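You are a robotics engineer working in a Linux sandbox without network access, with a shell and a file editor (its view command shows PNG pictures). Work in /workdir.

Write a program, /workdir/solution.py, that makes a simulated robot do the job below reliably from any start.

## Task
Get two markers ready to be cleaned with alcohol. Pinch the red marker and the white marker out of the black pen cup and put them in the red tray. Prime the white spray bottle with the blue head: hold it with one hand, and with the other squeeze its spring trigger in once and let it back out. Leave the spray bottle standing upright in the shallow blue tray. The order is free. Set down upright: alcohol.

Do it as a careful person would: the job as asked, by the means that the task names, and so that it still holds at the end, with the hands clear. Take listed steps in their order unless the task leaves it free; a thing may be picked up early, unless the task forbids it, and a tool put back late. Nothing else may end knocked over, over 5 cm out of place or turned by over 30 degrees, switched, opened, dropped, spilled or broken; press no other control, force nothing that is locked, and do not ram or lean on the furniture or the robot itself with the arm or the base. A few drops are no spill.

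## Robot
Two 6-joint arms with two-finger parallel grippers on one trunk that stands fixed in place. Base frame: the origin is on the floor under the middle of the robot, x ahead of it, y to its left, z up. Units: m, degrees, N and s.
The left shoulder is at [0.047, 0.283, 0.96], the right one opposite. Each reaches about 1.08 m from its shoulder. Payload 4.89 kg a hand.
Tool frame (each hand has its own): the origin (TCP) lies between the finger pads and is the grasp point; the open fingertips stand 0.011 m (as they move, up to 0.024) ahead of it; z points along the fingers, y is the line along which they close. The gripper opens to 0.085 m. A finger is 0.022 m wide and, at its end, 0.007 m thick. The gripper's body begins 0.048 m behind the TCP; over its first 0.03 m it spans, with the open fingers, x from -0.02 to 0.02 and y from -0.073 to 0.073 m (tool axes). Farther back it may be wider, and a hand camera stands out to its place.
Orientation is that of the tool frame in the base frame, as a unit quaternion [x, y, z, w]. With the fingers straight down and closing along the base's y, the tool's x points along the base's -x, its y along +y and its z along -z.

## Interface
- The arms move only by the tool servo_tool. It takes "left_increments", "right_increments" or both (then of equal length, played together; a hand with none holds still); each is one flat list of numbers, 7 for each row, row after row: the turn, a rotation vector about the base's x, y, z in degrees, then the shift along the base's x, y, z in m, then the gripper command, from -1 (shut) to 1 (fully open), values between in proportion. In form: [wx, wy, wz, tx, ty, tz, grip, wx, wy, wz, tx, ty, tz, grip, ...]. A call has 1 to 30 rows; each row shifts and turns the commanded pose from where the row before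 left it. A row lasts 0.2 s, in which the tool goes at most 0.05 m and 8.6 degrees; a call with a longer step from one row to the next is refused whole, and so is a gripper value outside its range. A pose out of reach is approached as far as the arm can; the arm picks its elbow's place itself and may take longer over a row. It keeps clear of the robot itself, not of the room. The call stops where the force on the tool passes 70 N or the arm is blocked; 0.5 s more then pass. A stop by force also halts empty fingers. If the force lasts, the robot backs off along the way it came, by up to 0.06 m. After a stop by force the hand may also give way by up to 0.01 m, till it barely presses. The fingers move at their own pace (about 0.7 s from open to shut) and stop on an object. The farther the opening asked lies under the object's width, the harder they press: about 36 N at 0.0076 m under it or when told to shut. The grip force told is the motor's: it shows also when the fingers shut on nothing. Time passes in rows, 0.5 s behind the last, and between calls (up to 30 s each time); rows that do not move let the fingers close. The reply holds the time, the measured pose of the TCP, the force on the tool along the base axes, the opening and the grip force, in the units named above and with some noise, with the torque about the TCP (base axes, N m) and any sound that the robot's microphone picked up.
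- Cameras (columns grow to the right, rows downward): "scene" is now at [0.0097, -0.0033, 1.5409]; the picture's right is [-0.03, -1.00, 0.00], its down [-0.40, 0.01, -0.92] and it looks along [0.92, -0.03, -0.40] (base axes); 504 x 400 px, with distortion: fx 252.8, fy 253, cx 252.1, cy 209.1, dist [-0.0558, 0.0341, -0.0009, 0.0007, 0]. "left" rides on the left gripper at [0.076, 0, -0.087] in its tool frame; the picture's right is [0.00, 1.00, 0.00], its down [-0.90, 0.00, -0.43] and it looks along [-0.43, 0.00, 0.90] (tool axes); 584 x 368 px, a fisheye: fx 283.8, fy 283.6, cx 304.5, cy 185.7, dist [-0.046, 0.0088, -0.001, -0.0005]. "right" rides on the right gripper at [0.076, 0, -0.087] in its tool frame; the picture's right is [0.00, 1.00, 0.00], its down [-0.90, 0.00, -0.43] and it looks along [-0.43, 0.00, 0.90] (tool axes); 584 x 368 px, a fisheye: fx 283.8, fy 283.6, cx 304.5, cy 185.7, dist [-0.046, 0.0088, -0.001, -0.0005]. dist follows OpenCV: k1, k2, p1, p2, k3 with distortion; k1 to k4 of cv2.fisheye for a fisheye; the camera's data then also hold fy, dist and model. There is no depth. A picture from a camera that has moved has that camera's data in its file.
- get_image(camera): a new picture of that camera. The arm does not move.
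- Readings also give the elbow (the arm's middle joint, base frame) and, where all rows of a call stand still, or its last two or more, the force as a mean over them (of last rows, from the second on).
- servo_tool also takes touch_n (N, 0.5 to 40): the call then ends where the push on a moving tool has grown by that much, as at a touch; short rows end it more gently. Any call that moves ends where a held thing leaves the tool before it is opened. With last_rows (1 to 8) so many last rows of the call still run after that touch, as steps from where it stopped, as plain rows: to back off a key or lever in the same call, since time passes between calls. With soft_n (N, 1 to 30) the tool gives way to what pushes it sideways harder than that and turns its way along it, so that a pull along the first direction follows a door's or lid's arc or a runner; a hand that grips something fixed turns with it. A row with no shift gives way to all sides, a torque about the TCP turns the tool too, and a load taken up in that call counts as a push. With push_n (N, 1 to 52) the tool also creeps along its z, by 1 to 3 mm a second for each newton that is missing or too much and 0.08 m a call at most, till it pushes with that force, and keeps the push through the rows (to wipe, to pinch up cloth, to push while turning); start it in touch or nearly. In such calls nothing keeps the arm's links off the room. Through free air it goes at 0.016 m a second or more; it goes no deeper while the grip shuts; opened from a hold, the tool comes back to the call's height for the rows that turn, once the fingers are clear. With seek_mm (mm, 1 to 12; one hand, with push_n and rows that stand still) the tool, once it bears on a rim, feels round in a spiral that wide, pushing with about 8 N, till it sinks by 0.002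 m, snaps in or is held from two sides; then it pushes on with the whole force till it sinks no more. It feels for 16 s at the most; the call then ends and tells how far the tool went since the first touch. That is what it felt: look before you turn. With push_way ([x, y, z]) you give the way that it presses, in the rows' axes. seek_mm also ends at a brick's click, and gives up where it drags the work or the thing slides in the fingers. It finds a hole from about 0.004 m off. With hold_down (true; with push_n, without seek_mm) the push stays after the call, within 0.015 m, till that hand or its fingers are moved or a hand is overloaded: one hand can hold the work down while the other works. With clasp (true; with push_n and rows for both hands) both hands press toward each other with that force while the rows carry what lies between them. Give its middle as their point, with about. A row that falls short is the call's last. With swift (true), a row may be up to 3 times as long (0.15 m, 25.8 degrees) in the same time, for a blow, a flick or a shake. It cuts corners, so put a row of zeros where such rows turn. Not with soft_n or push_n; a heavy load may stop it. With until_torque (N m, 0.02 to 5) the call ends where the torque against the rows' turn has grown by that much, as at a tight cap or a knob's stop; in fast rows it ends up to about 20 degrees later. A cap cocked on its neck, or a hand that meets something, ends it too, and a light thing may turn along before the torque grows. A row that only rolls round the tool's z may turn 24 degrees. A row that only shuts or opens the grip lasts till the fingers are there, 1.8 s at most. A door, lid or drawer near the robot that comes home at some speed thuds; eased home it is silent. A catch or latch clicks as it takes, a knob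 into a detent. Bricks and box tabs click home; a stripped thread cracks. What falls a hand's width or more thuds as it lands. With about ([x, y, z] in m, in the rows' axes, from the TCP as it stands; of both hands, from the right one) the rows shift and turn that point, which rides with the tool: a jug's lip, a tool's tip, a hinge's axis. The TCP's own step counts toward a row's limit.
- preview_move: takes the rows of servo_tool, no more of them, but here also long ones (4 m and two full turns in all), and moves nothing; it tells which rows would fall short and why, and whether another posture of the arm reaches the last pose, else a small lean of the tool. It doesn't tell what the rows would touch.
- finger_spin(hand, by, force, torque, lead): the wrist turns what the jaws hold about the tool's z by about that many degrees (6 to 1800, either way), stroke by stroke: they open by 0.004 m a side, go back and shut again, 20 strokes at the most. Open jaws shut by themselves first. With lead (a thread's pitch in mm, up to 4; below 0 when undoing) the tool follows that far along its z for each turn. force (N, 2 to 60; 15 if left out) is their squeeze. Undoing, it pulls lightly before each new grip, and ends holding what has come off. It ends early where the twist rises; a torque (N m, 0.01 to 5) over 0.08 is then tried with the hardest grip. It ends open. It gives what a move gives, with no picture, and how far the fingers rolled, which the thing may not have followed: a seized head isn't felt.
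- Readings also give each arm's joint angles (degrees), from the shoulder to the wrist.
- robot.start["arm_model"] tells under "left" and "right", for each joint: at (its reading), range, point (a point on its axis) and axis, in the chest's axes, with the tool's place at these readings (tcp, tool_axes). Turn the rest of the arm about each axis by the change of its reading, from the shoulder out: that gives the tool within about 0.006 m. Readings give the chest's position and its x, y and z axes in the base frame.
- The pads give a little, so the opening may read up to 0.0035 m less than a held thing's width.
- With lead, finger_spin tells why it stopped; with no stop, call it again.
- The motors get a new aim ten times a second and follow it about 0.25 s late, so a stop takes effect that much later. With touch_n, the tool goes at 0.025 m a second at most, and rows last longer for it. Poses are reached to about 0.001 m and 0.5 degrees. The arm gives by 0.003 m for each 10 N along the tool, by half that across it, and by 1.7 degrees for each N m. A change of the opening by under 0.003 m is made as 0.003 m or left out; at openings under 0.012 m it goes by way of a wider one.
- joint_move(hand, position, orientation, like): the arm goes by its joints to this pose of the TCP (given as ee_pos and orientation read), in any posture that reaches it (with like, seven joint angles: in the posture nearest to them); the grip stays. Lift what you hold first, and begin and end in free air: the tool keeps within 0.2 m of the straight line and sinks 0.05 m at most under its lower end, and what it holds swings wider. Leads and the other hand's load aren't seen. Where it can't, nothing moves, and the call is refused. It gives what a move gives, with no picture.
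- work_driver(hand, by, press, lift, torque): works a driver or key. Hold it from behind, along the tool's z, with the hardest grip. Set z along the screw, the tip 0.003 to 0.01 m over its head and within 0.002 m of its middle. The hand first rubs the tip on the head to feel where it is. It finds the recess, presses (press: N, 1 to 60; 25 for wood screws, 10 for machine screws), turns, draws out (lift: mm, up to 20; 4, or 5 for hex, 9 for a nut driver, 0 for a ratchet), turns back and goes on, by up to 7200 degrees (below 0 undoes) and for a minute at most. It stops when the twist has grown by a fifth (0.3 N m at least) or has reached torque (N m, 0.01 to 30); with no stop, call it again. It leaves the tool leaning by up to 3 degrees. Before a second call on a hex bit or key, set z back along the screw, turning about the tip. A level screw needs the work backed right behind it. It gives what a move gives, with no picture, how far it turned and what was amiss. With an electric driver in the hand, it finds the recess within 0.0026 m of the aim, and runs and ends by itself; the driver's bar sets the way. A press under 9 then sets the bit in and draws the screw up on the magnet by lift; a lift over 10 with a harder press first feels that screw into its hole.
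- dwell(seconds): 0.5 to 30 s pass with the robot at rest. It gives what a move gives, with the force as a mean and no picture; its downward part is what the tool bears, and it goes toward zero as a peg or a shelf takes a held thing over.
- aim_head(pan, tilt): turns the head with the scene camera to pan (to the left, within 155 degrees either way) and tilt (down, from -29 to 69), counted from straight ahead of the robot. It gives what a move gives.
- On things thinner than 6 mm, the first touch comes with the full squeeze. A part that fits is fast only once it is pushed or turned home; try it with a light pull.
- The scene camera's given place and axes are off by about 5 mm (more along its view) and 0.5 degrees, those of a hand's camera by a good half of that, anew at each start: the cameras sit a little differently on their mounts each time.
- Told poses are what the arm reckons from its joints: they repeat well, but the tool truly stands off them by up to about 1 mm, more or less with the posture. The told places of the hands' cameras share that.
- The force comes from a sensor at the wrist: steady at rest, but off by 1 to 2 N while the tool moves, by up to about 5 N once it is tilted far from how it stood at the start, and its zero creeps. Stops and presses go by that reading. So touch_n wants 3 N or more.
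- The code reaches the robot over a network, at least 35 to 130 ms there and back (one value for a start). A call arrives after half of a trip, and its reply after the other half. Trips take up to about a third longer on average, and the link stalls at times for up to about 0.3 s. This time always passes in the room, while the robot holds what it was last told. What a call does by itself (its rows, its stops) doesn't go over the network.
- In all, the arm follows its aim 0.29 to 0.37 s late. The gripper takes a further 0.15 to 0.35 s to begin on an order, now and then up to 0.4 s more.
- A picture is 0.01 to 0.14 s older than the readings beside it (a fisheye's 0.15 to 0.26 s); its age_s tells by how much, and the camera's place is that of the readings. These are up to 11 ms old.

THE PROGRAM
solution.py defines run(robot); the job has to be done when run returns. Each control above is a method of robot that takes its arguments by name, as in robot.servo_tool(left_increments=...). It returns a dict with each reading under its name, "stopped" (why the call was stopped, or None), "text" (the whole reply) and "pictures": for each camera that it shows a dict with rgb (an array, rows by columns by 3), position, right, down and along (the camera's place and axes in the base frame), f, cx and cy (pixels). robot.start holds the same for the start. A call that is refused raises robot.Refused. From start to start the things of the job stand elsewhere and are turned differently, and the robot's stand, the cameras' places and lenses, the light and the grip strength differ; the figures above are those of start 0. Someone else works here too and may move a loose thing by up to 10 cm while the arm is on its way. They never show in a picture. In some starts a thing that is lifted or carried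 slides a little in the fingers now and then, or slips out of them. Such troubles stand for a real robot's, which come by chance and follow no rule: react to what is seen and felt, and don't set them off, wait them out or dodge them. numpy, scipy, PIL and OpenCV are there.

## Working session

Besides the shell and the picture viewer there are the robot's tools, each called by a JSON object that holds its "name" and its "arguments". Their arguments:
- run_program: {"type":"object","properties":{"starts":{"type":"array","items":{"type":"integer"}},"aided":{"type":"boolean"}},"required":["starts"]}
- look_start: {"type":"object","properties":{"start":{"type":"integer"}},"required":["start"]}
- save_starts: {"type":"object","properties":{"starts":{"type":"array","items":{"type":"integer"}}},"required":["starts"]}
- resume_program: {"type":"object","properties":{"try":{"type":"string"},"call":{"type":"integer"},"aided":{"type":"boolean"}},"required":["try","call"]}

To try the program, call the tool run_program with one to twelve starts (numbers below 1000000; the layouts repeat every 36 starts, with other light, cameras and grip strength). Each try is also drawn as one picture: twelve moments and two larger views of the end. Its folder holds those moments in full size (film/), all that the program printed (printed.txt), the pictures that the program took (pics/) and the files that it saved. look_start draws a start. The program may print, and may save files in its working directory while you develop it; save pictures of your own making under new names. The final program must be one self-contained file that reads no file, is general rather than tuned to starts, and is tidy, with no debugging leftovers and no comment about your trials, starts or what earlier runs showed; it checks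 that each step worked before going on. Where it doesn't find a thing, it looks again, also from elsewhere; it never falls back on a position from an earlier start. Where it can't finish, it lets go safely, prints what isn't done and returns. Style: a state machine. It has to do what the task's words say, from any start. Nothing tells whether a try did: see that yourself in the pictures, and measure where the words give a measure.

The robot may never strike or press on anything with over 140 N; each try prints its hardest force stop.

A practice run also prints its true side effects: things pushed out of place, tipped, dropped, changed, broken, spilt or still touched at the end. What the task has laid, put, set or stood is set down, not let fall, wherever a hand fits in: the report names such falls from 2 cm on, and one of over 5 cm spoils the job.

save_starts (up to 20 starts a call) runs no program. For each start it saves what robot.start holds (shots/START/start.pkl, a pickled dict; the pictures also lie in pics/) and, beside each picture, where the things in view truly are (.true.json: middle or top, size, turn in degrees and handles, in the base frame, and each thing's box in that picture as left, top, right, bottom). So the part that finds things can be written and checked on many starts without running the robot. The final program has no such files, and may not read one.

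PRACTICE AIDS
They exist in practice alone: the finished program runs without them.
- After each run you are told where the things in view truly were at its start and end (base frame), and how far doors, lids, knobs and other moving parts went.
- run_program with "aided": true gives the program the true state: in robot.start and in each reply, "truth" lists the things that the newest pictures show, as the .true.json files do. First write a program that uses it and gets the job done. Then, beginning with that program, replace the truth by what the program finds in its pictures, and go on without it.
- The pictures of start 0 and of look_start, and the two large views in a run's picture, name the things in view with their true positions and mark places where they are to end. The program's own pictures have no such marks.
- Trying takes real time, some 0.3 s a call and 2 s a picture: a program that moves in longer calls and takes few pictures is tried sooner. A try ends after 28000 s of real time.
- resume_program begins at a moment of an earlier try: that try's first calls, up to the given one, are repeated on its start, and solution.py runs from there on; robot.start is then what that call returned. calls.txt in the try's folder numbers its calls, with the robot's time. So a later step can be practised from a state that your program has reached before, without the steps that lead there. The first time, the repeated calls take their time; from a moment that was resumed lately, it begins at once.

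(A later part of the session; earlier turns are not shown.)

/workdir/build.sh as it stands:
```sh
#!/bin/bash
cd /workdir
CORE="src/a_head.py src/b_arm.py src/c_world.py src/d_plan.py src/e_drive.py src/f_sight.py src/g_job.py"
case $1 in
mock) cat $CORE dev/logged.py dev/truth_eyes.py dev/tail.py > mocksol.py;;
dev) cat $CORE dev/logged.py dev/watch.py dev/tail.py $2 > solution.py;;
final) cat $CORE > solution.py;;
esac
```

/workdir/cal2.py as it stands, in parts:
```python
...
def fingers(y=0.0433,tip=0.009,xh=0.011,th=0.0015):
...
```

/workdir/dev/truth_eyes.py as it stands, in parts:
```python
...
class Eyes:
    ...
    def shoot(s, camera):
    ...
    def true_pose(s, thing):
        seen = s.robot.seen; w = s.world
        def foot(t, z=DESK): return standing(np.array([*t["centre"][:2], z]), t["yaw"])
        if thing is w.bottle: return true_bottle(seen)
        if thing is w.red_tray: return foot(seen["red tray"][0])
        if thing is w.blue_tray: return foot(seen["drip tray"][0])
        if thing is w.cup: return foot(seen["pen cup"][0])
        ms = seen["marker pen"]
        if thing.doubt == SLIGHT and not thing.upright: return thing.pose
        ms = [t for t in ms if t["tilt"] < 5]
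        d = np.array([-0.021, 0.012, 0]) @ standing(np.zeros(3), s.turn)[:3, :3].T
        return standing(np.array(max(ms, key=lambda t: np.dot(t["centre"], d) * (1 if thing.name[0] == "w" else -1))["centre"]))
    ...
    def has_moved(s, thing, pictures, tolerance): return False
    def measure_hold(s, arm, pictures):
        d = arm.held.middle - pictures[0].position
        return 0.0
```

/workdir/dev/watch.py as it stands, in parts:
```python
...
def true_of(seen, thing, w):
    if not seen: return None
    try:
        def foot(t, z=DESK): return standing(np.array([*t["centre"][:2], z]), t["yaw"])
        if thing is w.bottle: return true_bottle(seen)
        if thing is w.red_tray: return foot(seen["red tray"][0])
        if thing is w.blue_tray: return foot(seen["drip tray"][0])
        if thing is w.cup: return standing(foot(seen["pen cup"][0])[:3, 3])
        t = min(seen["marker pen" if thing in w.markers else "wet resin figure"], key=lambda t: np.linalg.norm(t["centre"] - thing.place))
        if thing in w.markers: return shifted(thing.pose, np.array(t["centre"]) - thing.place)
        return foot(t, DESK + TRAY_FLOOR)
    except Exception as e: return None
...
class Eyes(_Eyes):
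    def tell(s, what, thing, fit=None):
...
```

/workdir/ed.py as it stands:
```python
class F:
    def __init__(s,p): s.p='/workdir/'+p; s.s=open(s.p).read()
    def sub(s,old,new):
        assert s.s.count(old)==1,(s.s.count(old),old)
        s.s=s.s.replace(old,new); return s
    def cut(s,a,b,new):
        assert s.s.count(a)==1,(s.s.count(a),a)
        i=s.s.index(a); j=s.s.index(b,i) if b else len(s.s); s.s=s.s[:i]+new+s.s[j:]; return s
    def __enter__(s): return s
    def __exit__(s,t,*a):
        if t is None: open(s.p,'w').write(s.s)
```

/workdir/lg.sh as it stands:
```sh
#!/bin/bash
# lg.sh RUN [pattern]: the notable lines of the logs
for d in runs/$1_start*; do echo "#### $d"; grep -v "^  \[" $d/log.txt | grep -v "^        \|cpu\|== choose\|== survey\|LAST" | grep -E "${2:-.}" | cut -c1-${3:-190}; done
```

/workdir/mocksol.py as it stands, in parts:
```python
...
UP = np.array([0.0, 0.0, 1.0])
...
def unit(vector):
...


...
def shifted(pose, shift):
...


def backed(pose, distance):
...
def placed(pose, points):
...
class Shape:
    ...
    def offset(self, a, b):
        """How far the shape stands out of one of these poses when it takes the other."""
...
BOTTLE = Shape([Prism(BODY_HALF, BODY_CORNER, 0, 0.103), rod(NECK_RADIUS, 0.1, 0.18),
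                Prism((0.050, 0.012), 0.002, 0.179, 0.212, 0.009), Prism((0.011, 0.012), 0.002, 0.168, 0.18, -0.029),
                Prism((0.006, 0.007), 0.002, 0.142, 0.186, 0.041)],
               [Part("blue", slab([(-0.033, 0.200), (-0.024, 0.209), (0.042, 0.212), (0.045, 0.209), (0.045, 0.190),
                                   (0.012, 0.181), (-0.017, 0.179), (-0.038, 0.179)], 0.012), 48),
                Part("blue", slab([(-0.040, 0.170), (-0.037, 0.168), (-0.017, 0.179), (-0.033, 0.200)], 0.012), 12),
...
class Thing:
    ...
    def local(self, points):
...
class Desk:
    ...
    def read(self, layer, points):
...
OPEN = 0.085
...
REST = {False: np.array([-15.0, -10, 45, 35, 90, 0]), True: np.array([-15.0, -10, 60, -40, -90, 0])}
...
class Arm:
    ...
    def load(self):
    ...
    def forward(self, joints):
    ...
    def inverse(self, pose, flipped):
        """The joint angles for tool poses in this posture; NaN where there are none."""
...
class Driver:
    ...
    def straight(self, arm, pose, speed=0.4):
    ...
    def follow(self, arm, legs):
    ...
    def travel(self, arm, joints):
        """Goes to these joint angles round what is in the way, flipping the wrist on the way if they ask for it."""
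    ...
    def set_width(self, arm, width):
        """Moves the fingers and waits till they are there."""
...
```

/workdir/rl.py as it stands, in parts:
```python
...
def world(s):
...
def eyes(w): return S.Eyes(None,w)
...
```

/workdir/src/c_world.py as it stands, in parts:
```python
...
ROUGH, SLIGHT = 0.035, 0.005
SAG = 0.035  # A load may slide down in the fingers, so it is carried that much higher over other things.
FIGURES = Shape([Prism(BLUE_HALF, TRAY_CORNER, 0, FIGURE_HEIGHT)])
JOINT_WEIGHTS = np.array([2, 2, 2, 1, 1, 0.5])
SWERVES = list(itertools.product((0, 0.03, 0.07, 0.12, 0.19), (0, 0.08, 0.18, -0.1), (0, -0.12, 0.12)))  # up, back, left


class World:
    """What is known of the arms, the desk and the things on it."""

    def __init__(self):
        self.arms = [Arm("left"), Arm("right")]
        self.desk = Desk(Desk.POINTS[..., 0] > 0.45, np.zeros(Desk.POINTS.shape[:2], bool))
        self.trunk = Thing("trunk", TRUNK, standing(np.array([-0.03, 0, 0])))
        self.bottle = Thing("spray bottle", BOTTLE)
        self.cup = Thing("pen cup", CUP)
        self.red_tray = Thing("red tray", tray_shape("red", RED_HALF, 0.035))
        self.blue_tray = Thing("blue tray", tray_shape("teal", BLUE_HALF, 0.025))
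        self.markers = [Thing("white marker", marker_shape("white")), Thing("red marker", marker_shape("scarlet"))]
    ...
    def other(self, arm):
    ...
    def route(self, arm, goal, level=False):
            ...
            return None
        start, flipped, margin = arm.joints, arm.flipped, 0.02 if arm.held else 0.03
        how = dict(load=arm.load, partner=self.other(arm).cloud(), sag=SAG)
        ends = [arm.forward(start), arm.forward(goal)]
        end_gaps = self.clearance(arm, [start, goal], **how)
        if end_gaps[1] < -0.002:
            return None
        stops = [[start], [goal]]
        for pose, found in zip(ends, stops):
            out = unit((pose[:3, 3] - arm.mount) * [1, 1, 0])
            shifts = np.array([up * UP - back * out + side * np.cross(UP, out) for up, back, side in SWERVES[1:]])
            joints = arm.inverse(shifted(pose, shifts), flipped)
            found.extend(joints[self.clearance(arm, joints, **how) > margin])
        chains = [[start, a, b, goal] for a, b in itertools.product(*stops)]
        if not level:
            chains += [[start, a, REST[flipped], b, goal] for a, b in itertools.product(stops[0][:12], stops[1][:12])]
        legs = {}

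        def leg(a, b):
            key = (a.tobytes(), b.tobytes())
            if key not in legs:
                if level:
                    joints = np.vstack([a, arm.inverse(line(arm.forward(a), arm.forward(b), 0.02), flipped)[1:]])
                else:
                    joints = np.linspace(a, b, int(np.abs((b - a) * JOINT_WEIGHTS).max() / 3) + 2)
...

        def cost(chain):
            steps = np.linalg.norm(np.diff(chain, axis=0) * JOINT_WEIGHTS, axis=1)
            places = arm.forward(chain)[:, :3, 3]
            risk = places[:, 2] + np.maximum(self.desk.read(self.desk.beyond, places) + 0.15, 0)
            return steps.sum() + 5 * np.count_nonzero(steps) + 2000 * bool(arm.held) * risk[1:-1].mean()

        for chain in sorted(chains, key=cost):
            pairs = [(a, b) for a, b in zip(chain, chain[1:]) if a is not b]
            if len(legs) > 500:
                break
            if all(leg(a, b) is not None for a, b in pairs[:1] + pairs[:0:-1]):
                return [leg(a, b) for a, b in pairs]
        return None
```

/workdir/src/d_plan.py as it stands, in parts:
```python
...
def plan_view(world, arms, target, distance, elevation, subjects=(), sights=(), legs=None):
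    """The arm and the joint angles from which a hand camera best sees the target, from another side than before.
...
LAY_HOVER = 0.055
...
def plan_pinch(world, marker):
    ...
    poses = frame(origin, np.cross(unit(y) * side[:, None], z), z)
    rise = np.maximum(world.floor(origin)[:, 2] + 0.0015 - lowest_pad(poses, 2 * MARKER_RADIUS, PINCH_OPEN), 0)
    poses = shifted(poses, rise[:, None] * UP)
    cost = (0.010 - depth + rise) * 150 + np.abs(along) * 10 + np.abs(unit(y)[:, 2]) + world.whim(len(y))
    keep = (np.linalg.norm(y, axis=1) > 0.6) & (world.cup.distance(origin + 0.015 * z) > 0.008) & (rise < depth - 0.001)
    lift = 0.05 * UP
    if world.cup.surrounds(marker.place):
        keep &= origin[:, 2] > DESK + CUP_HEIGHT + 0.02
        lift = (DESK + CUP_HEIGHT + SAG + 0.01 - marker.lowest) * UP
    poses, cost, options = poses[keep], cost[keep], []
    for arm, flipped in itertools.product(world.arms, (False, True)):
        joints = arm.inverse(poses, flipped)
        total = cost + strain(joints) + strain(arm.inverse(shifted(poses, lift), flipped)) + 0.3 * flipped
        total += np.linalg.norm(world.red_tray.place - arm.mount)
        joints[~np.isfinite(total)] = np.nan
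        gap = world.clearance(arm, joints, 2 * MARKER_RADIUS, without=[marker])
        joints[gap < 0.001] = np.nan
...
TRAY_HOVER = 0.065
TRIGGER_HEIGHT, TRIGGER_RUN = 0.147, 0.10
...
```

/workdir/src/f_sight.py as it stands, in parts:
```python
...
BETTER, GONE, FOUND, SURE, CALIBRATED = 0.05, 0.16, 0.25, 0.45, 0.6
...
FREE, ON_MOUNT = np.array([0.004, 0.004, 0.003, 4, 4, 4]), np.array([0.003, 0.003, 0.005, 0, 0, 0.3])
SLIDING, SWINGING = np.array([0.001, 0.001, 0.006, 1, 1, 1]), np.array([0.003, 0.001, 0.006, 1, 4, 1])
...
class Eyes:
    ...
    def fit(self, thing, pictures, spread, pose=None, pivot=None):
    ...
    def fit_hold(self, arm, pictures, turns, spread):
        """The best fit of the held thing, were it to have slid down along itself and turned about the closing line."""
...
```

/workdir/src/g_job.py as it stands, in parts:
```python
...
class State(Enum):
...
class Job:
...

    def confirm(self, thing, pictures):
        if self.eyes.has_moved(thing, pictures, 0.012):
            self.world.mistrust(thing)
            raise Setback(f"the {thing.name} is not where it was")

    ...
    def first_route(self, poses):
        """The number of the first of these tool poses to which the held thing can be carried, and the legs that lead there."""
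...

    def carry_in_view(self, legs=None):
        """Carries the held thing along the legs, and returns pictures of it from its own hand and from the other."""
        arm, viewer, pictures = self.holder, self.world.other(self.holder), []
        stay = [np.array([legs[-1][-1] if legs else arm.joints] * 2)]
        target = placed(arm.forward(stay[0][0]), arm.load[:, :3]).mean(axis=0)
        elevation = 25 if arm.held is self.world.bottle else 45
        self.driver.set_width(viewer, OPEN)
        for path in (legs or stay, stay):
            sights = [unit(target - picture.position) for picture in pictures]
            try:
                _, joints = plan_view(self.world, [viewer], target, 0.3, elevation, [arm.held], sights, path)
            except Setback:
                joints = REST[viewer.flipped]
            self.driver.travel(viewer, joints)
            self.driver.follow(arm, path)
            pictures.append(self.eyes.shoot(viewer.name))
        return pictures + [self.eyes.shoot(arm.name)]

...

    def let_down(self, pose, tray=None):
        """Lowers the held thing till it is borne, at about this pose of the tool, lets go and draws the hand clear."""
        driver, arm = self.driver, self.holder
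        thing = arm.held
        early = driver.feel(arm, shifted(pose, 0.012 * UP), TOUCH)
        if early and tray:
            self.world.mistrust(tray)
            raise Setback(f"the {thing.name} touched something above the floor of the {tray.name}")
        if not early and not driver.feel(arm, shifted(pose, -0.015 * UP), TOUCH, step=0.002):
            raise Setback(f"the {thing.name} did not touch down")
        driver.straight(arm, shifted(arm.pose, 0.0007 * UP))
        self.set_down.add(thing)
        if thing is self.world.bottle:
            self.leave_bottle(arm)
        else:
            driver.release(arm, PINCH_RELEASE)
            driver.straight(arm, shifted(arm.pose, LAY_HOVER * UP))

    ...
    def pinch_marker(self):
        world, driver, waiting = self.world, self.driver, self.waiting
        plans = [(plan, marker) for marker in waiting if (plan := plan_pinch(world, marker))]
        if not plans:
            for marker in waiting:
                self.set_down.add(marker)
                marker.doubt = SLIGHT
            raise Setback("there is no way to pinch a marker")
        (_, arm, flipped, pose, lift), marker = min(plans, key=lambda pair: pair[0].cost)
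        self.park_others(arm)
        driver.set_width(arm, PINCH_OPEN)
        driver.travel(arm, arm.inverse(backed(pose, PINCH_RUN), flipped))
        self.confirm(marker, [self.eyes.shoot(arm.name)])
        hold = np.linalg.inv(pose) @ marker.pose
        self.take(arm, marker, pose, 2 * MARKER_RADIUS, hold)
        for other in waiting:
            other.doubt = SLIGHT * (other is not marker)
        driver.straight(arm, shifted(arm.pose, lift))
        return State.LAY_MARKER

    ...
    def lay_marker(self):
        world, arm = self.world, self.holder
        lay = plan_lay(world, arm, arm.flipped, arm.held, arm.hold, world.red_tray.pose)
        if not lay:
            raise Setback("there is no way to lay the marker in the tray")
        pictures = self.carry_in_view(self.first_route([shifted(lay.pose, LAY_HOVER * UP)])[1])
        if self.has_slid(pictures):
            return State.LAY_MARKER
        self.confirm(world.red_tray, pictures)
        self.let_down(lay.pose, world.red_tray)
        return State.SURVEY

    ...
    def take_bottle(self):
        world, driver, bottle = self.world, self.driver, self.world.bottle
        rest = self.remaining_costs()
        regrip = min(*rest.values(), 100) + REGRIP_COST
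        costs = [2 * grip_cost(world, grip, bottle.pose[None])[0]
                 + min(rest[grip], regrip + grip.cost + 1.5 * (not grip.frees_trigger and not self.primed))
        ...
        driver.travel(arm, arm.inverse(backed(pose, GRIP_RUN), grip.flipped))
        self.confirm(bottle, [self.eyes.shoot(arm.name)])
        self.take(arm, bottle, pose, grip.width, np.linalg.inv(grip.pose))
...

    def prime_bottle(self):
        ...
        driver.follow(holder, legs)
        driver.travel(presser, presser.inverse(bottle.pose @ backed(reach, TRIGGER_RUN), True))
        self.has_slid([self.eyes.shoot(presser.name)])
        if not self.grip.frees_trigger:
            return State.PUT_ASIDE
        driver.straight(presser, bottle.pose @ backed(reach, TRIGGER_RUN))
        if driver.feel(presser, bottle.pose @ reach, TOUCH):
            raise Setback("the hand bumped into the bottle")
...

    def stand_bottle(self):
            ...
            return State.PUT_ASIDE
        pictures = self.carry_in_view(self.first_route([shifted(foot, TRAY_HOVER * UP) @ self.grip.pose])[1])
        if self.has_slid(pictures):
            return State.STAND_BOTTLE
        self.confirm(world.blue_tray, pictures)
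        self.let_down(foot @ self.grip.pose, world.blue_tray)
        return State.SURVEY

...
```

```bash
cd /workdir && grep -o "m:h[^ ]*" m1.txt m2.txt | cut -d: -f3 | tr '\n' ' '; cat > t.py <<'E'
from ed import F
with F('src/c_world.py') as f:
    f.sub("""        for pose, found in zip(ends, stops):
            out = unit((pose[:3, 3] - arm.mount) * [1, 1, 0])
            shifts = np.array([up * UP - back * out + side * np.cross(UP, out) for up, back, side in SWERVES[1:]])
            joints = arm.inverse(shifted(pose, shifts), flipped)
""","""        for pose, other, found in zip(ends, ends[::-1], stops):
            back, onward = (unit((place - pose[:3, 3]) * [1, 1, 0]) for place in (arm.mount, other[:3, 3]))
            steps = [reach * back + side * np.cross(UP, back) for reach, side in SWERVES] + [0.06 * onward, 0.11 * onward]
            joints = arm.inverse(shifted(pose, np.array([rise * UP + step for rise in RISES for step in steps][1:])), flipped)
""")
    f.cut("SWERVES = list(","\n\n\nclass World","""SWERVES, RISES = list(itertools.product((0, 0.08, 0.18, -0.1), (0, -0.12, 0.12))), (0, 0.025, 0.045, 0.08, 0.13, 0.19)""")
    f.sub("stops[0][:12], stops[1][:12]","stops[0][::5], stops[1][::5]")
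with F('src/f_sight.py') as f:
    f.cut("    def measure_hold(",None,'''    def find_slid(self, arm, pictures):
        """The pose of the held thing if the pictures show that it has slid in the fingers, else None."""
        thing = arm.held
        here = self.fit(thing, pictures, FREE / 4)
        slid, swung = self.fit_hold(arm, pictures, [0], SLIDING), self.fit_hold(arm, pictures, [0, -20, 20], SWINGING)
        if swung.score > max(here.score + BETTER, slid.score + BETTER, FOUND):
            pose = swung.pose
        elif slid.score > max(here.score + BETTER, FOUND):
            pose = shifted(thing.pose, thing.local(slid.pose[:3, 3])[2] * thing.pose[:3, 2])
        else:
            return None
        return pose if thing.shape.offset(pose, thing.pose) > 0.004 else None
''')
with F('src/g_job.py') as f:
    f.cut("    def carry_in_view(","    def let_down(",'''    def carry_in_view(self, legs=None, earlier=()):
        """Carries the held thing along the legs, if any, and returns a picture of it from the other hand."""
        arm, viewer = self.holder, self.world.other(self.holder)
        legs = legs or [np.array([arm.joints] * 2)]
        target = placed(arm.forward(legs[-1][-1]), arm.load[:, :3]).mean(axis=0)
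        elevation = 25 if arm.held is self.world.bottle else 45
        sights = [unit(target - picture.position) for picture in earlier]
        try:
            _, joints = plan_view(self.world, [viewer], target, 0.3, elevation, [arm.held], sights, legs)
        except Setback:
            joints = REST[viewer.flipped]
        self.driver.set_width(viewer, OPEN)
        self.driver.travel(viewer, joints)
        self.driver.follow(arm, legs)
        return self.eyes.shoot(viewer.name)

    def has_slid(self, side_view):
        """Whether the held thing has slid in the fingers. A view from another side makes sure, and tells how it sits."""
        arm = self.holder
        pictures = [side_view, self.eyes.shoot(arm.name)]
        if self.eyes.find_slid(arm, pictures) is None:
            return False
        pose = self.eyes.find_slid(arm, pictures + [self.carry_in_view(earlier=[side_view])])
        if pose is None:
            return False
        arm.held.pose, arm.hold = pose, np.linalg.inv(arm.pose) @ pose
        if arm.held is self.world.bottle:
            self.grip = self.grip.slid()
        return True

''')
    f.sub("""        pictures = self.carry_in_view(self.first_route([shifted(lay.pose, LAY_HOVER * UP)])[1])
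        if self.has_slid(pictures):
            return State.LAY_MARKER
        self.confirm(world.red_tray, pictures)
""","""        picture = self.carry_in_view(self.first_route([shifted(lay.pose, LAY_HOVER * UP)])[1])
        if self.has_slid(picture):
            return State.LAY_MARKER
        self.confirm(world.red_tray, picture)
""")
    f.sub("""        pictures = self.carry_in_view(self.first_route([shifted(foot, TRAY_HOVER * UP) @ self.grip.pose])[1])
        if self.has_slid(pictures):
            return State.STAND_BOTTLE
        self.confirm(world.blue_tray, pictures)
""","""        picture = self.carry_in_view(self.first_route([shifted(foot, TRAY_HOVER * UP) @ self.grip.pose])[1])
        if self.has_slid(picture):
            return State.STAND_BOTTLE
        self.confirm(world.blue_tray, picture)
""")
    f.sub("""    def confirm(self, thing, pictures):
        if self.eyes.has_moved(thing, pictures, 0.012):""","""    def confirm(self, thing, picture):
        if self.eyes.has_moved(thing, [picture], 0.012):""")
    f.sub("self.confirm(marker, [self.eyes.shoot(arm.name)])","self.confirm(marker, self.eyes.shoot(arm.name))")
    f.sub("self.confirm(bottle, [self.eyes.shoot(arm.name)])","self.confirm(bottle, self.eyes.shoot(arm.name))")
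    f.sub("""        driver.travel(presser, presser.inverse(bottle.pose @ backed(reach, TRIGGER_RUN), True))
        self.has_slid([self.eyes.shoot(presser.name)])
        if not self.grip.frees_trigger:
            return State.PUT_ASIDE
        driver.straight(presser, bottle.pose @ backed(reach, TRIGGER_RUN))
""","""        waiting = presser.inverse(bottle.pose @ backed(reach, TRIGGER_RUN), True)
        driver.travel(presser, waiting)
        if self.has_slid(self.eyes.shoot(presser.name)):
            return State.PRIME_BOTTLE if self.grip.frees_trigger else State.PUT_ASIDE
        driver.travel(presser, waiting)
""")
with F('dev/watch.py') as f:
    f.cut("    def measure_hold(",None,'''    def find_slid(s, arm, pictures):
        s.all = []; r = super().find_slid(arm, pictures); k = lambda f: f.score * f.shown ** 0.5; th = copy.copy(arm.held)
        if r is not None: th.pose = r
        s.tell(f"hold slide {1000 * th.shape.offset(th.pose, arm.held.pose):.0f} here {s.all[0].score:.2f} slid {max(s.all[1:5], key=k).score:.2f} swung {max(s.all[5:], key=k).score:.2f} dist {[round(float(np.linalg.norm(p.position - th.middle)), 2) for p in pictures]}", th)
        return r
''')
    f.sub("if thing is w.bottle: return","if thing.shape is BOTTLE: return")
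    f.sub("""seen["marker pen" if thing in w.markers else""","""seen["marker pen" if "marker" in thing.name else""")
    f.sub("if thing in w.markers: return",'if "marker" in thing.name: return')
with F('dev/truth_eyes.py') as f:
    f.cut("    def measure_hold(",None,"    def find_slid(s, arm, pictures): return None\n")
E
python3 t.py; ./build.sh mock; bash all.sh > t.txt; echo; grep -o "m:h[^ ]*" m1.txt m2.txt | cut -d: -f3 | tr '\n' ' '; echo; grep -o "a:h[^ ,]*" m1.txt m2.txt | cut -d: -f3 | tr '\n' ' '; grep -c OK t.txt; grep "recov\|EXC" t.txt
```

```text
h0.29,e-0.28 h0.29,e-0.28 h0.29,e-0.10 h0.29,e-0.08 h0.28,e-0.22 h0.29,e-0.24 h0.29,e-0.10 h0.25,e-0.21 h0.28,e-0.16 h0.25,e-0.24 h0.29,e-0.07 h0.24,e-0.17 h0.24,e-0.23 h0.29,e-0.28 h0.29,e-0.28 h0.29,e-0.20 h0.29,e-0.13 h0.29,e-0.26 h0.29,e-0.22 h0.28,e-0.24 h0.24,e-0.12 h0.25,e-0.16 h0.29,e-0.23 h0.24,e-0.27 h0.25,e-0.09 h0.25,e-0.23 h0.28,e-0.28 h0.25,e-0.08 h0.25,e-0.23 h0.25,e-0.17 h0.25,e-0.28 h0.29,e-0.28 h0.28,e-0.28 h0.29,e-0.28 h0.28,e-0.18 h0.25,e-0.28 
Still running in the background as job /tmp/bash_jobs.1000/75db5cdc3c19 (pid 5941).
```

```bash
cd /workdir && sleep 120; cat /tmp/bash_jobs.1000/75db5cdc3c19/stdout | tail -n +2; cut -c1-16 m1.txt m2.txt | tr '\n' ' '
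```

```text
0  31s robot 386 1  29s robot 406 2  34s robot 452 3  43s robot 429 4  32s robot 457 5  46s robot 521 6  51s robot 520 7  38s robot 435 8  29s robot 385 9  41s robot 461 10  40s robot 44 11  43s robot 46 12  41s robot 53 13  40s robot 46 14  36s robot 35 15  48s robot 45 16  48s robot 45 18  43s robot 45 19  33s robot 46 20  36s robot 46 21  35s robot 46 22  30s robot 38 23  36s robot 48 24  32s robot 37 25  34s robot 45 26  30s robot 45 27  38s robot 46 28  36s robot 46 29  45s robot 46 30  38s robot 48 31  33s robot 37 32  37s robot 38 33  41s robot 48 34  46s robot 44 35  41s robot 48 
```

```bash
cd /workdir && sleep 20; cat /tmp/bash_jobs.1000/75db5cdc3c19/stdout | tail -n +2; cat > t.py <<'E'
from ed import F
with F('src/c_world.py') as f:
    f.cut("        chains = [[start, a, b, goal]","        legs = {}","""        chains = [[start, a, b, b, goal] for a, b in itertools.product(*stops)]
        if not level:
            chains += [[start, a, REST[flipped], b, goal] for a, b in itertools.product(stops[0][::5], stops[1][::5])]
        steps = np.linalg.norm(np.diff(chains, axis=1) * JOINT_WEIGHTS, axis=2)
        places = arm.forward(np.array(chains)[:, 1:-1])[..., :3, 3]
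        risk = places[..., 2] + np.maximum(self.desk.read(self.desk.beyond, places) + 0.15, 0)
        costs = steps.sum(axis=1) + 5 * np.count_nonzero(steps, axis=1) + bool(arm.held) * risk @ [1000, 500, 500]
""")
    f.cut("        def cost(chain):","            if len(legs)","""        for number in np.argsort(costs):
            pairs = [(a, b) for a, b in itertools.pairwise(chains[number]) if a is not b]
""")
E
python3 t.py; ./build.sh mock; python3 mock.py 3 12
```

```text
h0.26,e-0.28 h0.26,e-0.28 h0.30,e-0.10 h0.26,e-0.08 h0.26,e-0.23 h0.26,e-0.24 h0.30,e-0.10 h0.24,e-0.21 h0.26,e-0.16 h0.24,e-0.24 h0.24,e-0.07 h0.24,e-0.17 h0.26,e-0.17 h0.24,e-0.29 h0.26,e-0.28 h0.26,e-0.20 h0.26,e-0.13 h0.24,e-0.26 h0.24,e-0.22 h0.24,e-0.26 h0.24,e-0.12 h0.24,e-0.16 h0.26,e-0.28 h0.24,e-0.28 h0.24,e-0.09 h0.24,e-0.23 h0.26,e-0.28 h0.24,e-0.08 h0.24,e-0.24 h0.24,e-0.17 h0.24,e-0.28 h0.24,e-0.28 h0.26,e-0.28 h0.26,e-0.28 h0.26,e-0.18 h0.24,e-0.28 
h0.11 h0.07 h0.11 h0.11 h0.07 h0.09 h0.07 h0.07 h0.09 h0.11 h0.11 h0.17 h0.11 h0.09 h0.11 h0.11 h0.11 h0.11 h0.07 h0.11 h0.08 h0.11 h0.09 h0.11 h0.11 h0.11 h0.07 h0.11 h0.11 h0.07 h0.15 h0.15 h0.07 h0.07 h0.11 h0.11 36
3  18s robot 429s pinch lay_m pinch lay_m take_ prime stand put_a take_ stand finis ['gripr75/0', 'gripr137/-45', 'Both markers lie in the red tray, and the primed spray bottle stands in the blue tray.', 'm:h0.26,e-0.08 a:h0.11,e-0.30']
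12  19s robot 533s pinch lay_m pinch lay_m take_ put_a take_ prime stand put_a take_ stand finis ['gripr75/180', 'gripr75/180', 'gripr75/-90', 'Both markers lie in the red tray, and the primed spray bottle stands in the blue tray.', 'm:h0.26,e-0.17 a:h0.11,e-0.14']
```

```bash
cd /workdir && cat > t.py <<'E'
from ed import F
with F('src/c_world.py') as f: f.sub("SAG = 0.035","SAG = 0.025")
with F('src/d_plan.py') as f: f.sub("CUP_HEIGHT + SAG + 0.01 -","CUP_HEIGHT + SAG + 0.022 -")
E
python3 t.py; ./build.sh mock; python3 mock.py 0 2 | cut -c1-200; ./build.sh dev
```

```text
0  11s robot 388s pinch lay_m pinch lay_m take_ prime stand finis ['gripr75/180', 'Both markers lie in the red tray, and the primed spray bottle stands in the blue tray.', 'm:h0.22,e-0.28 a:h0.11,e-0.
2  12s robot 451s pinch lay_m pinch lay_m take_ put_a take_ prime stand finis ['gripr75/90', 'gripr75/180', 'Both markers lie in the red tray, and the primed spray bottle stands in the blue tray.', 'm
```

{"name": "run_program", "arguments": {"starts": [58,59,60,61,62,63,64,65,66,67,68,69], "aided": true}}

```text
start 58: the program ran to its end; ended at 521 s after 175 calls; force stops 0; side effects: none; picture: runs/013_start58/film.png
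truly, at the start (base frame, m): alcohol sprayer middle [0.96, -0.013, 1.156], turned 46.0 degrees; alcohol sprayer trigger middle [0.939, -0.034, 1.217], turned to -0.0 degrees (shut 0.0, open 20.0); drip tray top [0.818, -0.358, 1.054], turned -86.0 degrees; marker pen middle [0.824, 0.18, 1.129], turned 0.0 degrees; red tray middle [0.833, 0.41, 1.067], turned 33.0 degrees; marker pen middle [0.803, 0.192, 1.129], turned 0.0 degrees
truly, at the end (base frame, m): alcohol sprayer middle [0.809, -0.351, 1.16], turned 5.0 degrees; alcohol sprayer trigger middle [0.779, -0.354, 1.221], turned to -0.0 degrees (shut 0.0, open 20.0); drip tray top [0.818, -0.358, 1.054], turned -86.0 degrees; marker pen middle [0.825, 0.422, 1.061], turned 124.0 degrees; red tray middle [0.833, 0.41, 1.067], turned 33.0 degrees; marker pen middle [0.846, 0.388, 1.061], turned -58.0 degrees
truly, parts that move: alcohol sprayer trigger turns from 0 (shut) to 20 (open) degrees: -0 at the start, -0 to 20 on the way, -0 at the end
Both markers lie in the red tray, and the primed spray bottle stands in the blue tray.

start 59: the program ran to its end; ended at 531 s after 181 calls; force stops 0; side effects: none; picture: runs/013_start59/film.png
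truly, at the start (base frame, m): alcohol sprayer middle [0.847, -0.05, 1.156], turned 131.0 degrees; alcohol sprayer trigger middle [0.866, -0.073, 1.217], turned to -0.0 degrees (shut 0.0, open 20.0); drip tray top [0.819, -0.372, 1.054], turned 39.0 degrees; marker pen middle [0.824, 0.18, 1.129], turned 0.0 degrees; red tray middle [0.849, 0.525, 1.067], turned 80.0 degrees; marker pen middle [0.803, 0.192, 1.129], turned 0.0 degrees
truly, at the end (base frame, m): alcohol sprayer middle [0.817, -0.386, 1.16], turned 129.0 degrees; alcohol sprayer trigger middle [0.836, -0.41, 1.221], turned to -0.0 degrees (shut 0.0, open 20.0); drip tray top [0.819, -0.372, 1.054], turned 39.0 degrees; marker pen middle [0.864, 0.523, 1.061], turned 173.0 degrees; red tray middle [0.849, 0.525, 1.067], turned 80.0 degrees; marker pen middle [0.832, 0.529, 1.061], turned -12.0 degrees
truly, parts that move: alcohol sprayer trigger turns from 0 (shut) to 20 (open) degrees: -0 at the start, -0 to 20 on the way, -0 at the end
Both markers lie in the red tray, and the primed spray bottle stands in the blue tray.

start 60: the program ran to its end; ended at 438 s after 148 calls; force stops 0; side effects: none; picture: runs/013_start60/film.png
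truly, at the start (base frame, m): alcohol sprayer middle [0.92, -0.061, 1.156], turned -164.0 degrees; alcohol sprayer trigger middle [0.949, -0.053, 1.217], turned to -0.0 degrees (shut 0.0, open 20.0); drip tray top [0.692, -0.036, 1.054], turned -12.0 degrees; marker pen middle [0.824, 0.13, 1.129], turned 0.0 degrees; red tray middle [0.633, 0.29, 1.067], turned 73.0 degrees; marker pen middle [0.803, 0.142, 1.129], turned 0.0 degrees; wet resin figure middle [0.633, -0.023, 1.08], turned 168.0 degrees; drip tray middle [0.692, -0.036, 1.062], turned -12.0 degrees; wet resin figure middle [0.731, -0.045, 1.08], turned 168.0 degrees; pen cup middle [0.81, 0.13, 1.097], turned 0.0 degrees
truly, at the end (base frame, m): alcohol sprayer middle [0.687, -0.02, 1.16], turned -111.0 degrees; alcohol sprayer trigger middle [0.698, 0.008, 1.221], turned to -0.0 degrees (shut 0.0, open 20.0); drip tray top [0.692, -0.036, 1.054], turned -12.0 degrees; marker pen middle [0.612, 0.297, 1.061], turned -28.0 degrees; red tray middle [0.633, 0.29, 1.067], turned 73.0 degrees; marker pen middle [0.657, 0.283, 1.061], turned -19.0 degrees
truly, parts that move: alcohol sprayer trigger turns from 0 (shut) to 20 (open) degrees: -0 at the start, -0 to 20 on the way, -0 at the end
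Both markers lie in the red tray, and the primed spray bottle stands in the blue tray.

start 61: the program ran to its end; ended at 531 s after 178 calls; force stops 0; side effects: none; picture: runs/013_start61/film.png
truly, at the start (base frame, m): alcohol sprayer middle [0.78, -0.178, 1.156], turned -112.0 degrees; alcohol sprayer trigger middle [0.791, -0.151, 1.217], turned to -0.0 degrees (shut 0.0, open 20.0); drip tray top [0.8, -0.379, 1.054], turned -87.0 degrees; marker pen middle [0.774, 0.13, 1.129], turned 0.0 degrees; red tray middle [0.707, 0.391, 1.067], turned 134.0 degrees; marker pen middle [0.753, 0.142, 1.129], turned 0.0 degrees; pen cup middle [0.76, 0.13, 1.097], turned 0.0 degrees; wet resin figure middle [0.797, -0.319, 1.08], turned 93.0 degrees
truly, at the end (base frame, m): alcohol sprayer middle [0.81, -0.37, 1.16], turned 176.0 degrees; alcohol sprayer trigger middle [0.839, -0.372, 1.221], turned to -0.0 degrees (shut 0.0, open 20.0); drip tray top [0.8, -0.379, 1.054], turned -87.0 degrees; marker pen middle [0.692, 0.375, 1.061], turned -132.0 degrees; red tray middle [0.707, 0.391, 1.067], turned 134.0 degrees; marker pen middle [0.719, 0.402, 1.061], turned -136.0 degrees
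truly, parts that move: alcohol sprayer trigger turns from 0 (shut) to 20 (open) degrees: -0 at the start, -0 to 20 on the way, -0 at the end
Both markers lie in the red tray, and the primed spray bottle stands in the blue tray.

start 62: the program ran to its end; ended at 621 s after 211 calls; force stops 0; side effects: none; picture: runs/013_start62/film.png
truly, at the start (base frame, m): alcohol sprayer middle [0.942, -0.104, 1.156], turned -41.0 degrees; alcohol sprayer trigger middle [0.919, -0.085, 1.217], turned to -0.0 degrees (shut 0.0, open 20.0); marker pen middle [0.874, 0.08, 1.129], turned 0.0 degrees; red tray middle [0.859, 0.366, 1.067], turned -105.0 degrees; marker pen middle [0.853, 0.092, 1.129], turned 0.0 degrees
truly, at the end (base frame, m): alcohol sprayer middle [0.98, -0.283, 1.16], turned -59.0 degrees; alcohol sprayer trigger middle [0.964, -0.257, 1.221], turned to -0.0 degrees (shut 0.0, open 20.0); drip tray top [0.977, -0.3, 1.054], turned -143.0 degrees; marker pen middle [0.881, 0.358, 1.061], turned 167.0 degrees; red tray middle [0.859, 0.366, 1.067], turned -105.0 degrees; marker pen middle [0.842, 0.371, 1.061], turned -17.0 degrees
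truly, parts that move: alcohol sprayer trigger turns from 0 (shut) to 20 (open) degrees: -0 at the start, -0 to 20 on the way, -0 at the end
Both markers lie in the red tray, and the primed spray bottle stands in the blue tray.

start 63: the program ran to its end; ended at 567 s after 187 calls; force stops 0; side effects: none; picture: runs/013_start63/film.png
truly, at the start (base frame, m): alcohol sprayer middle [0.994, -0.221, 1.156], turned -72.0 degrees; alcohol sprayer trigger middle [0.985, -0.193, 1.217], turned to -0.0 degrees (shut 0.0, open 20.0); drip tray top [0.675, -0.125, 1.054], turned 42.0 degrees; marker pen middle [0.824, 0.13, 1.129], turned 0.0 degrees; red tray middle [0.61, 0.336, 1.067], turned 51.0 degrees; marker pen middle [0.803, 0.142, 1.129], turned 0.0 degrees
truly, at the end (base frame, m): alcohol sprayer middle [0.66, -0.121, 1.16], turned -56.0 degrees; alcohol sprayer trigger middle [0.643, -0.096, 1.221], turned to -0.0 degrees (shut 0.0, open 20.0); drip tray top [0.675, -0.125, 1.054], turned 42.0 degrees; marker pen middle [0.597, 0.346, 1.061], turned 144.0 degrees; red tray middle [0.61, 0.336, 1.067], turned 51.0 degrees; marker pen middle [0.627, 0.321, 1.061], turned -40.0 degrees
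truly, parts that move: alcohol sprayer trigger turns from 0 (shut) to 20 (open) degrees: -0 at the start, -0 to 20 on the way, -0 at the end
Both markers lie in the red tray, and the primed spray bottle stands in the blue tray.

start 64: the program ran to its end; ended at 543 s after 184 calls; force stops 0; side effects: none; picture: runs/013_start64/film.png
truly, at the start (base frame, m): alcohol sprayer middle [1.02, -0.145, 1.156], turned -78.0 degrees; alcohol sprayer trigger middle [1.014, -0.116, 1.217], turned to -0.0 degrees (shut 0.0, open 20.0); drip tray top [0.69, -0.309, 1.054], turned 138.0 degrees; marker pen middle [0.774, 0.13, 1.129], turned 0.0 degrees; red tray middle [0.852, 0.509, 1.067], turned 111.0 degrees; marker pen middle [0.753, 0.142, 1.129], turned 0.0 degrees; wet resin figure middle [0.66, -0.282, 1.08], turned -42.0 degrees; pen cup middle [0.76, 0.13, 1.097], turned 0.0 degrees; drip tray middle [0.69, -0.309, 1.062], turned 138.0 degrees
truly, at the end (base frame, m): alcohol sprayer middle [0.704, -0.313, 1.16], turned -140.0 degrees; alcohol sprayer trigger middle [0.727, -0.294, 1.221], turned to -0.0 degrees (shut 0.0, open 20.0); drip tray top [0.69, -0.309, 1.054], turned 138.0 degrees; marker pen middle [0.873, 0.516, 1.061], turned -163.0 degrees; red tray middle [0.852, 0.509, 1.067], turned 111.0 degrees; marker pen middle [0.833, 0.502, 1.061], turned -161.0 degrees
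truly, parts that move: alcohol sprayer trigger turns from 0 (shut) to 20 (open) degrees: -0 at the start, -0 to 20 on the way, -0 at the end
Both markers lie in the red tray, and the primed spray bottle stands in the blue tray.

start 65: the program ran to its end; ended at 505 s after 175 calls; force stops 0; side effects: none; picture: runs/013_start65/film.png
truly, at the start (base frame, m): alcohol sprayer middle [0.762, -0.055, 1.156], turned 142.0 degrees; alcohol sprayer trigger middle [0.786, -0.073, 1.217], turned to -0.0 degrees (shut 0.0, open 20.0); drip tray top [0.928, -0.327, 1.054], turned -133.0 degrees; marker pen middle [0.774, 0.18, 1.129], turned 0.0 degrees; red tray middle [0.649, 0.497, 1.067], turned -50.0 degrees; marker pen middle [0.753, 0.192, 1.129], turned 0.0 degrees
truly, at the end (base frame, m): alcohol sprayer middle [0.941, -0.328, 1.16], turned 129.0 degrees; alcohol sprayer trigger middle [0.96, -0.351, 1.221], turned to -0.0 degrees (shut 0.0, open 20.0); drip tray top [0.928, -0.327, 1.054], turned -133.0 degrees; marker pen middle [0.629, 0.479, 1.061], turned 40.0 degrees; red tray middle [0.649, 0.497, 1.067], turned -50.0 degrees; marker pen middle [0.661, 0.508, 1.061], turned 39.0 degrees
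truly, parts that move: alcohol sprayer trigger turns from 0 (shut) to 20 (open) degrees: -0 at the start, -0 to 20 on the way, -0 at the end
Both markers lie in the red tray, and the primed spray bottle stands in the blue tray.

start 66: the program ran to its end; ended at 667 s after 220 calls; force stops 0; side effects: none; picture: runs/013_start66/film.png
truly, at the start (base frame, m): alcohol sprayer middle [1.044, -0.159, 1.156], turned 71.0 degrees; alcohol sprayer trigger middle [1.034, -0.187, 1.217], turned to -0.0 degrees (shut 0.0, open 20.0); drip tray top [0.67, -0.383, 1.054], turned 80.0 degrees; marker pen middle [0.824, 0.13, 1.129], turned 0.0 degrees; red tray middle [0.925, 0.455, 1.067], turned -105.0 degrees; marker pen middle [0.803, 0.142, 1.129], turned 0.0 degrees; wet resin figure middle [0.677, -0.344, 1.08], turned -100.0 degrees; drip tray middle [0.67, -0.383, 1.062], turned 80.0 degrees; wet resin figure middle [0.66, -0.442, 1.08], turned -100.0 degrees
truly, at the end (base frame, m): alcohol sprayer middle [0.659, -0.39, 1.16], turned -17.0 degrees; alcohol sprayer trigger middle [0.631, -0.381, 1.221], turned to -0.0 degrees (shut 0.0, open 20.0); drip tray top [0.67, -0.383, 1.054], turned 80.0 degrees; marker pen middle [0.94, 0.448, 1.061], turned -17.0 degrees; red tray middle [0.921, 0.456, 1.067], turned -105.0 degrees; marker pen middle [0.907, 0.459, 1.061], turned 166.0 degrees
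truly, parts that move: alcohol sprayer trigger turns from 0 (shut) to 20 (open) degrees: -0 at the start, -0 to 20 on the way, -0 at the end
Both markers lie in the red tray, and the primed spray bottle stands in the blue tray.

start 67: the program ran to its end; ended at 438 s after 155 calls; force stops 0; side effects: none; picture: runs/013_start67/film.png
truly, at the start (base frame, m): alcohol sprayer middle [0.885, -0.135, 1.156], turned 178.0 degrees; drip tray top [0.807, -0.311, 1.054], turned 74.0 degrees; marker pen middle [0.824, 0.13, 1.129], turned 0.0 degrees; red tray middle [0.874, 0.364, 1.067], turned -136.0 degrees; marker pen middle [0.803, 0.142, 1.129], turned 0.0 degrees
truly, at the end (base frame, m): alcohol sprayer middle [0.813, -0.323, 1.16], turned 165.0 degrees; alcohol sprayer trigger middle [0.842, -0.331, 1.221], turned to -0.0 degrees (shut 0.0, open 20.0); drip tray top [0.807, -0.311, 1.054], turned 74.0 degrees; marker pen middle [0.89, 0.346, 1.061], turned 136.0 degrees; red tray middle [0.874, 0.364, 1.067], turned -136.0 degrees; marker pen middle [0.858, 0.379, 1.061], turned -46.0 degrees
truly, parts that move: alcohol sprayer trigger turns from 0 (shut) to 20 (open) degrees: -0 at the start, -0 to 20 on the way, -0 at the end
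Both markers lie in the red tray, and the primed spray bottle stands in the blue tray.

start 68: the program ran to its end; ended at 769 s after 232 calls; force stops 0; side effects: none; picture: runs/013_start68/film.png
truly, at the start (base frame, m): alcohol sprayer middle [0.676, -0.159, 1.156], turned -121.0 degrees; alcohol sprayer trigger middle [0.691, -0.133, 1.217], turned to -0.0 degrees (shut 0.0, open 20.0); drip tray top [0.784, -0.477, 1.054], turned -52.0 degrees; marker pen middle [0.774, 0.08, 1.129], turned 0.0 degrees; red tray middle [0.797, 0.379, 1.067], turned -107.0 degrees; marker pen middle [0.753, 0.092, 1.129], turned 0.0 degrees
truly, at the end (base frame, m): alcohol sprayer middle [0.78, -0.466, 1.16], turned -134.0 degrees; alcohol sprayer trigger middle [0.801, -0.445, 1.221], turned to -0.0 degrees (shut 0.0, open 20.0); drip tray top [0.784, -0.477, 1.054], turned -52.0 degrees; marker pen middle [0.806, 0.376, 1.061], turned -175.0 degrees; red tray middle [0.796, 0.377, 1.067], turned -107.0 degrees; marker pen middle [0.775, 0.384, 1.061], turned 162.0 degrees
truly, parts that move: alcohol sprayer trigger turns from 0 (shut) to 20 (open) degrees: -0 at the start, -0 to 20 on the way, -0 at the end
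STAND_BOTTLE: the spray bottle slipped out of the right hand
MEASURE: the spray bottle is not where it should be
STAND_BOTTLE: there is no way to carry the spray bottle
Both markers lie in the red tray, and the primed spray bottle stands in the blue tray.

start 69: the program ran to its end; ended at 553 s after 182 calls; force stops 0; side effects: none; picture: runs/013_start69/film.png
truly, at the start (base frame, m): alcohol sprayer middle [0.995, -0.18, 1.156], turned 87.0 degrees; alcohol sprayer trigger middle [0.993, -0.21, 1.217], turned to -0.0 degrees (shut 0.0, open 20.0); drip tray top [0.693, -0.291, 1.054], turned -129.0 degrees; marker pen middle [0.824, 0.13, 1.129], turned 0.0 degrees; red tray middle [1.006, 0.425, 1.067], turned 61.0 degrees; marker pen middle [0.803, 0.142, 1.129], turned 0.0 degrees
truly, at the end (base frame, m): alcohol sprayer middle [0.689, -0.278, 1.16], turned -31.0 degrees; alcohol sprayer trigger middle [0.664, -0.262, 1.221], turned to -0.0 degrees (shut 0.0, open 20.0); drip tray top [0.693, -0.291, 1.054], turned -129.0 degrees; marker pen middle [1.049, 0.402, 1.061], turned 150.0 degrees; red tray middle [1.002, 0.427, 1.067], turned 61.0 degrees; marker pen middle [0.991, 0.436, 1.061], turned -33.0 degrees
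truly, parts that move: alcohol sprayer trigger turns from 0 (shut) to 20 (open) degrees: -0 at the start, -0 to 20 on the way, -0 at the end
Both markers lie in the red tray, and the primed spray bottle stands in the blue tray.
```

```bash
cd /workdir && ./lg.sh 013 "SETBACK|hold slide [1-9]|moved\? .* True" 175; for s in 66 69; do echo "## $s"; grep -B1 "red tray \[" runs/013_start$s/log.txt | grep -v "^--\|\*" | cut -c1-210 | tail -n +3 | head -8; done
```

```text
#### runs/013_start58
#### runs/013_start59
#### runs/013_start60
#### runs/013_start61
#### runs/013_start62
#### runs/013_start63
#### runs/013_start64
#### runs/013_start65
#### runs/013_start66
  * hold slide 15 here 0.17 slid 0.43 swung 0.43 dist [0.23, 0.11] spray bottle [0.82, -0.16, 1.075] z[0.0, 0.0, 1.0] y-135 - ERR [-1, 0, 1] off 2
  * hold slide 15 here 0.14 slid 0.43 swung 0.43 dist [0.23, 0.11, 0.3] spray bottle [0.82, -0.16, 1.075] z[0.0, 0.0, 1.0] y-135 - ERR [-1, 0, 2] off 2
#### runs/013_start67
#### runs/013_start68
SETBACK the spray bottle slipped out of the right hand
SETBACK the spray bottle is not where it should be
SETBACK there is no way to carry the spray bottle
#### runs/013_start69
  * moved? spray bottle True 0.07/1.00 d13
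## 66
  [27] get_image left
  [94] servo_tool t=261.1 [('l', 7)] L[0.9246, 0.4061, 1.0847] 0.0232/0.2 R[0.5898, 0.0996, 1.3099] 0.0852/0.1 
        marker pe [0.94, 0.449, 1.061] y-17.0 t89  | red tray [0.921, 0.456, 1.067] y-105.0 t0  | marker pe [0.907, 0.459, 1.061] y166.0 t89 
## 69
  [23] get_image left
  [53] servo_tool t=148.3 [('l', 15)] L[0.9685, 0.3891, 1.0782] 0.0135/28.9 R[0.8643, -0.0455, 1.307] 0.0851/0.2 stopped in row 10 (left hand): the force on the tool changed by as much as was asked
        red tray [1.006, 0.425, 1.067] y62.0 t0  | marker pe [0.994, 0.436, 1.068] y-33.0 t88  | HOLD [2, 0, 2] F[-0.1, 0.9, 1.4]
  [91] servo_tool t=255.4 [('l', 7)] L[1.0019, 0.3732, 1.084] 0.0231/0.1 R[0.8961, -0.0893, 1.2902] 0.0851/0.0 
        marker pe [1.049, 0.402, 1.061] y150.0 t89  | red tray [1.002, 0.427, 1.067] y61.0 t0  | marker pe [0.991, 0.436, 1.061] y-33.0 t89 
```

```bash
cd /workdir && for d in runs/013_start*; do echo -n "$(basename $d): "; awk '/== stand_bottle/{f=1} f&&/alcohol s/{print; exit}' $d/log.txt | grep -o "t[0-9]* " | head -1| tr '\n' ' '; grep -c "heard: click" $d/log.txt | tr '\n' ' '; grep "hold slide" $d/log.txt | grep bottle | tail -1 | grep -o "ERR.*"; done
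```

```text
013_start58: t2  1 ERR [2, 1, 1] off 8
013_start59: t2  1 ERR [0, -2, 1] off 3
013_start60: t0  1 ERR [0, 1, 0] off 2
013_start61: t4  1 ERR [-6, 0, 1] off 10
013_start62: t3  1 ERR [-1, 1, 1] off 3
013_start63: t2  1 ERR [-1, 0, 3] off 4
013_start64: t0  1 ERR [0, 0, 1] off 2
013_start65: t2  1 ERR [1, 0, 0] off 3
013_start66: t0  1 ERR [-2, 1, 2] off 3
013_start67: t1  1 ERR [1, 0, 2] off 6
013_start68: t25  1 ERR [0, 1, 4] off 6
013_start69: t3  1 ERR [3, 0, 5] off 7
```

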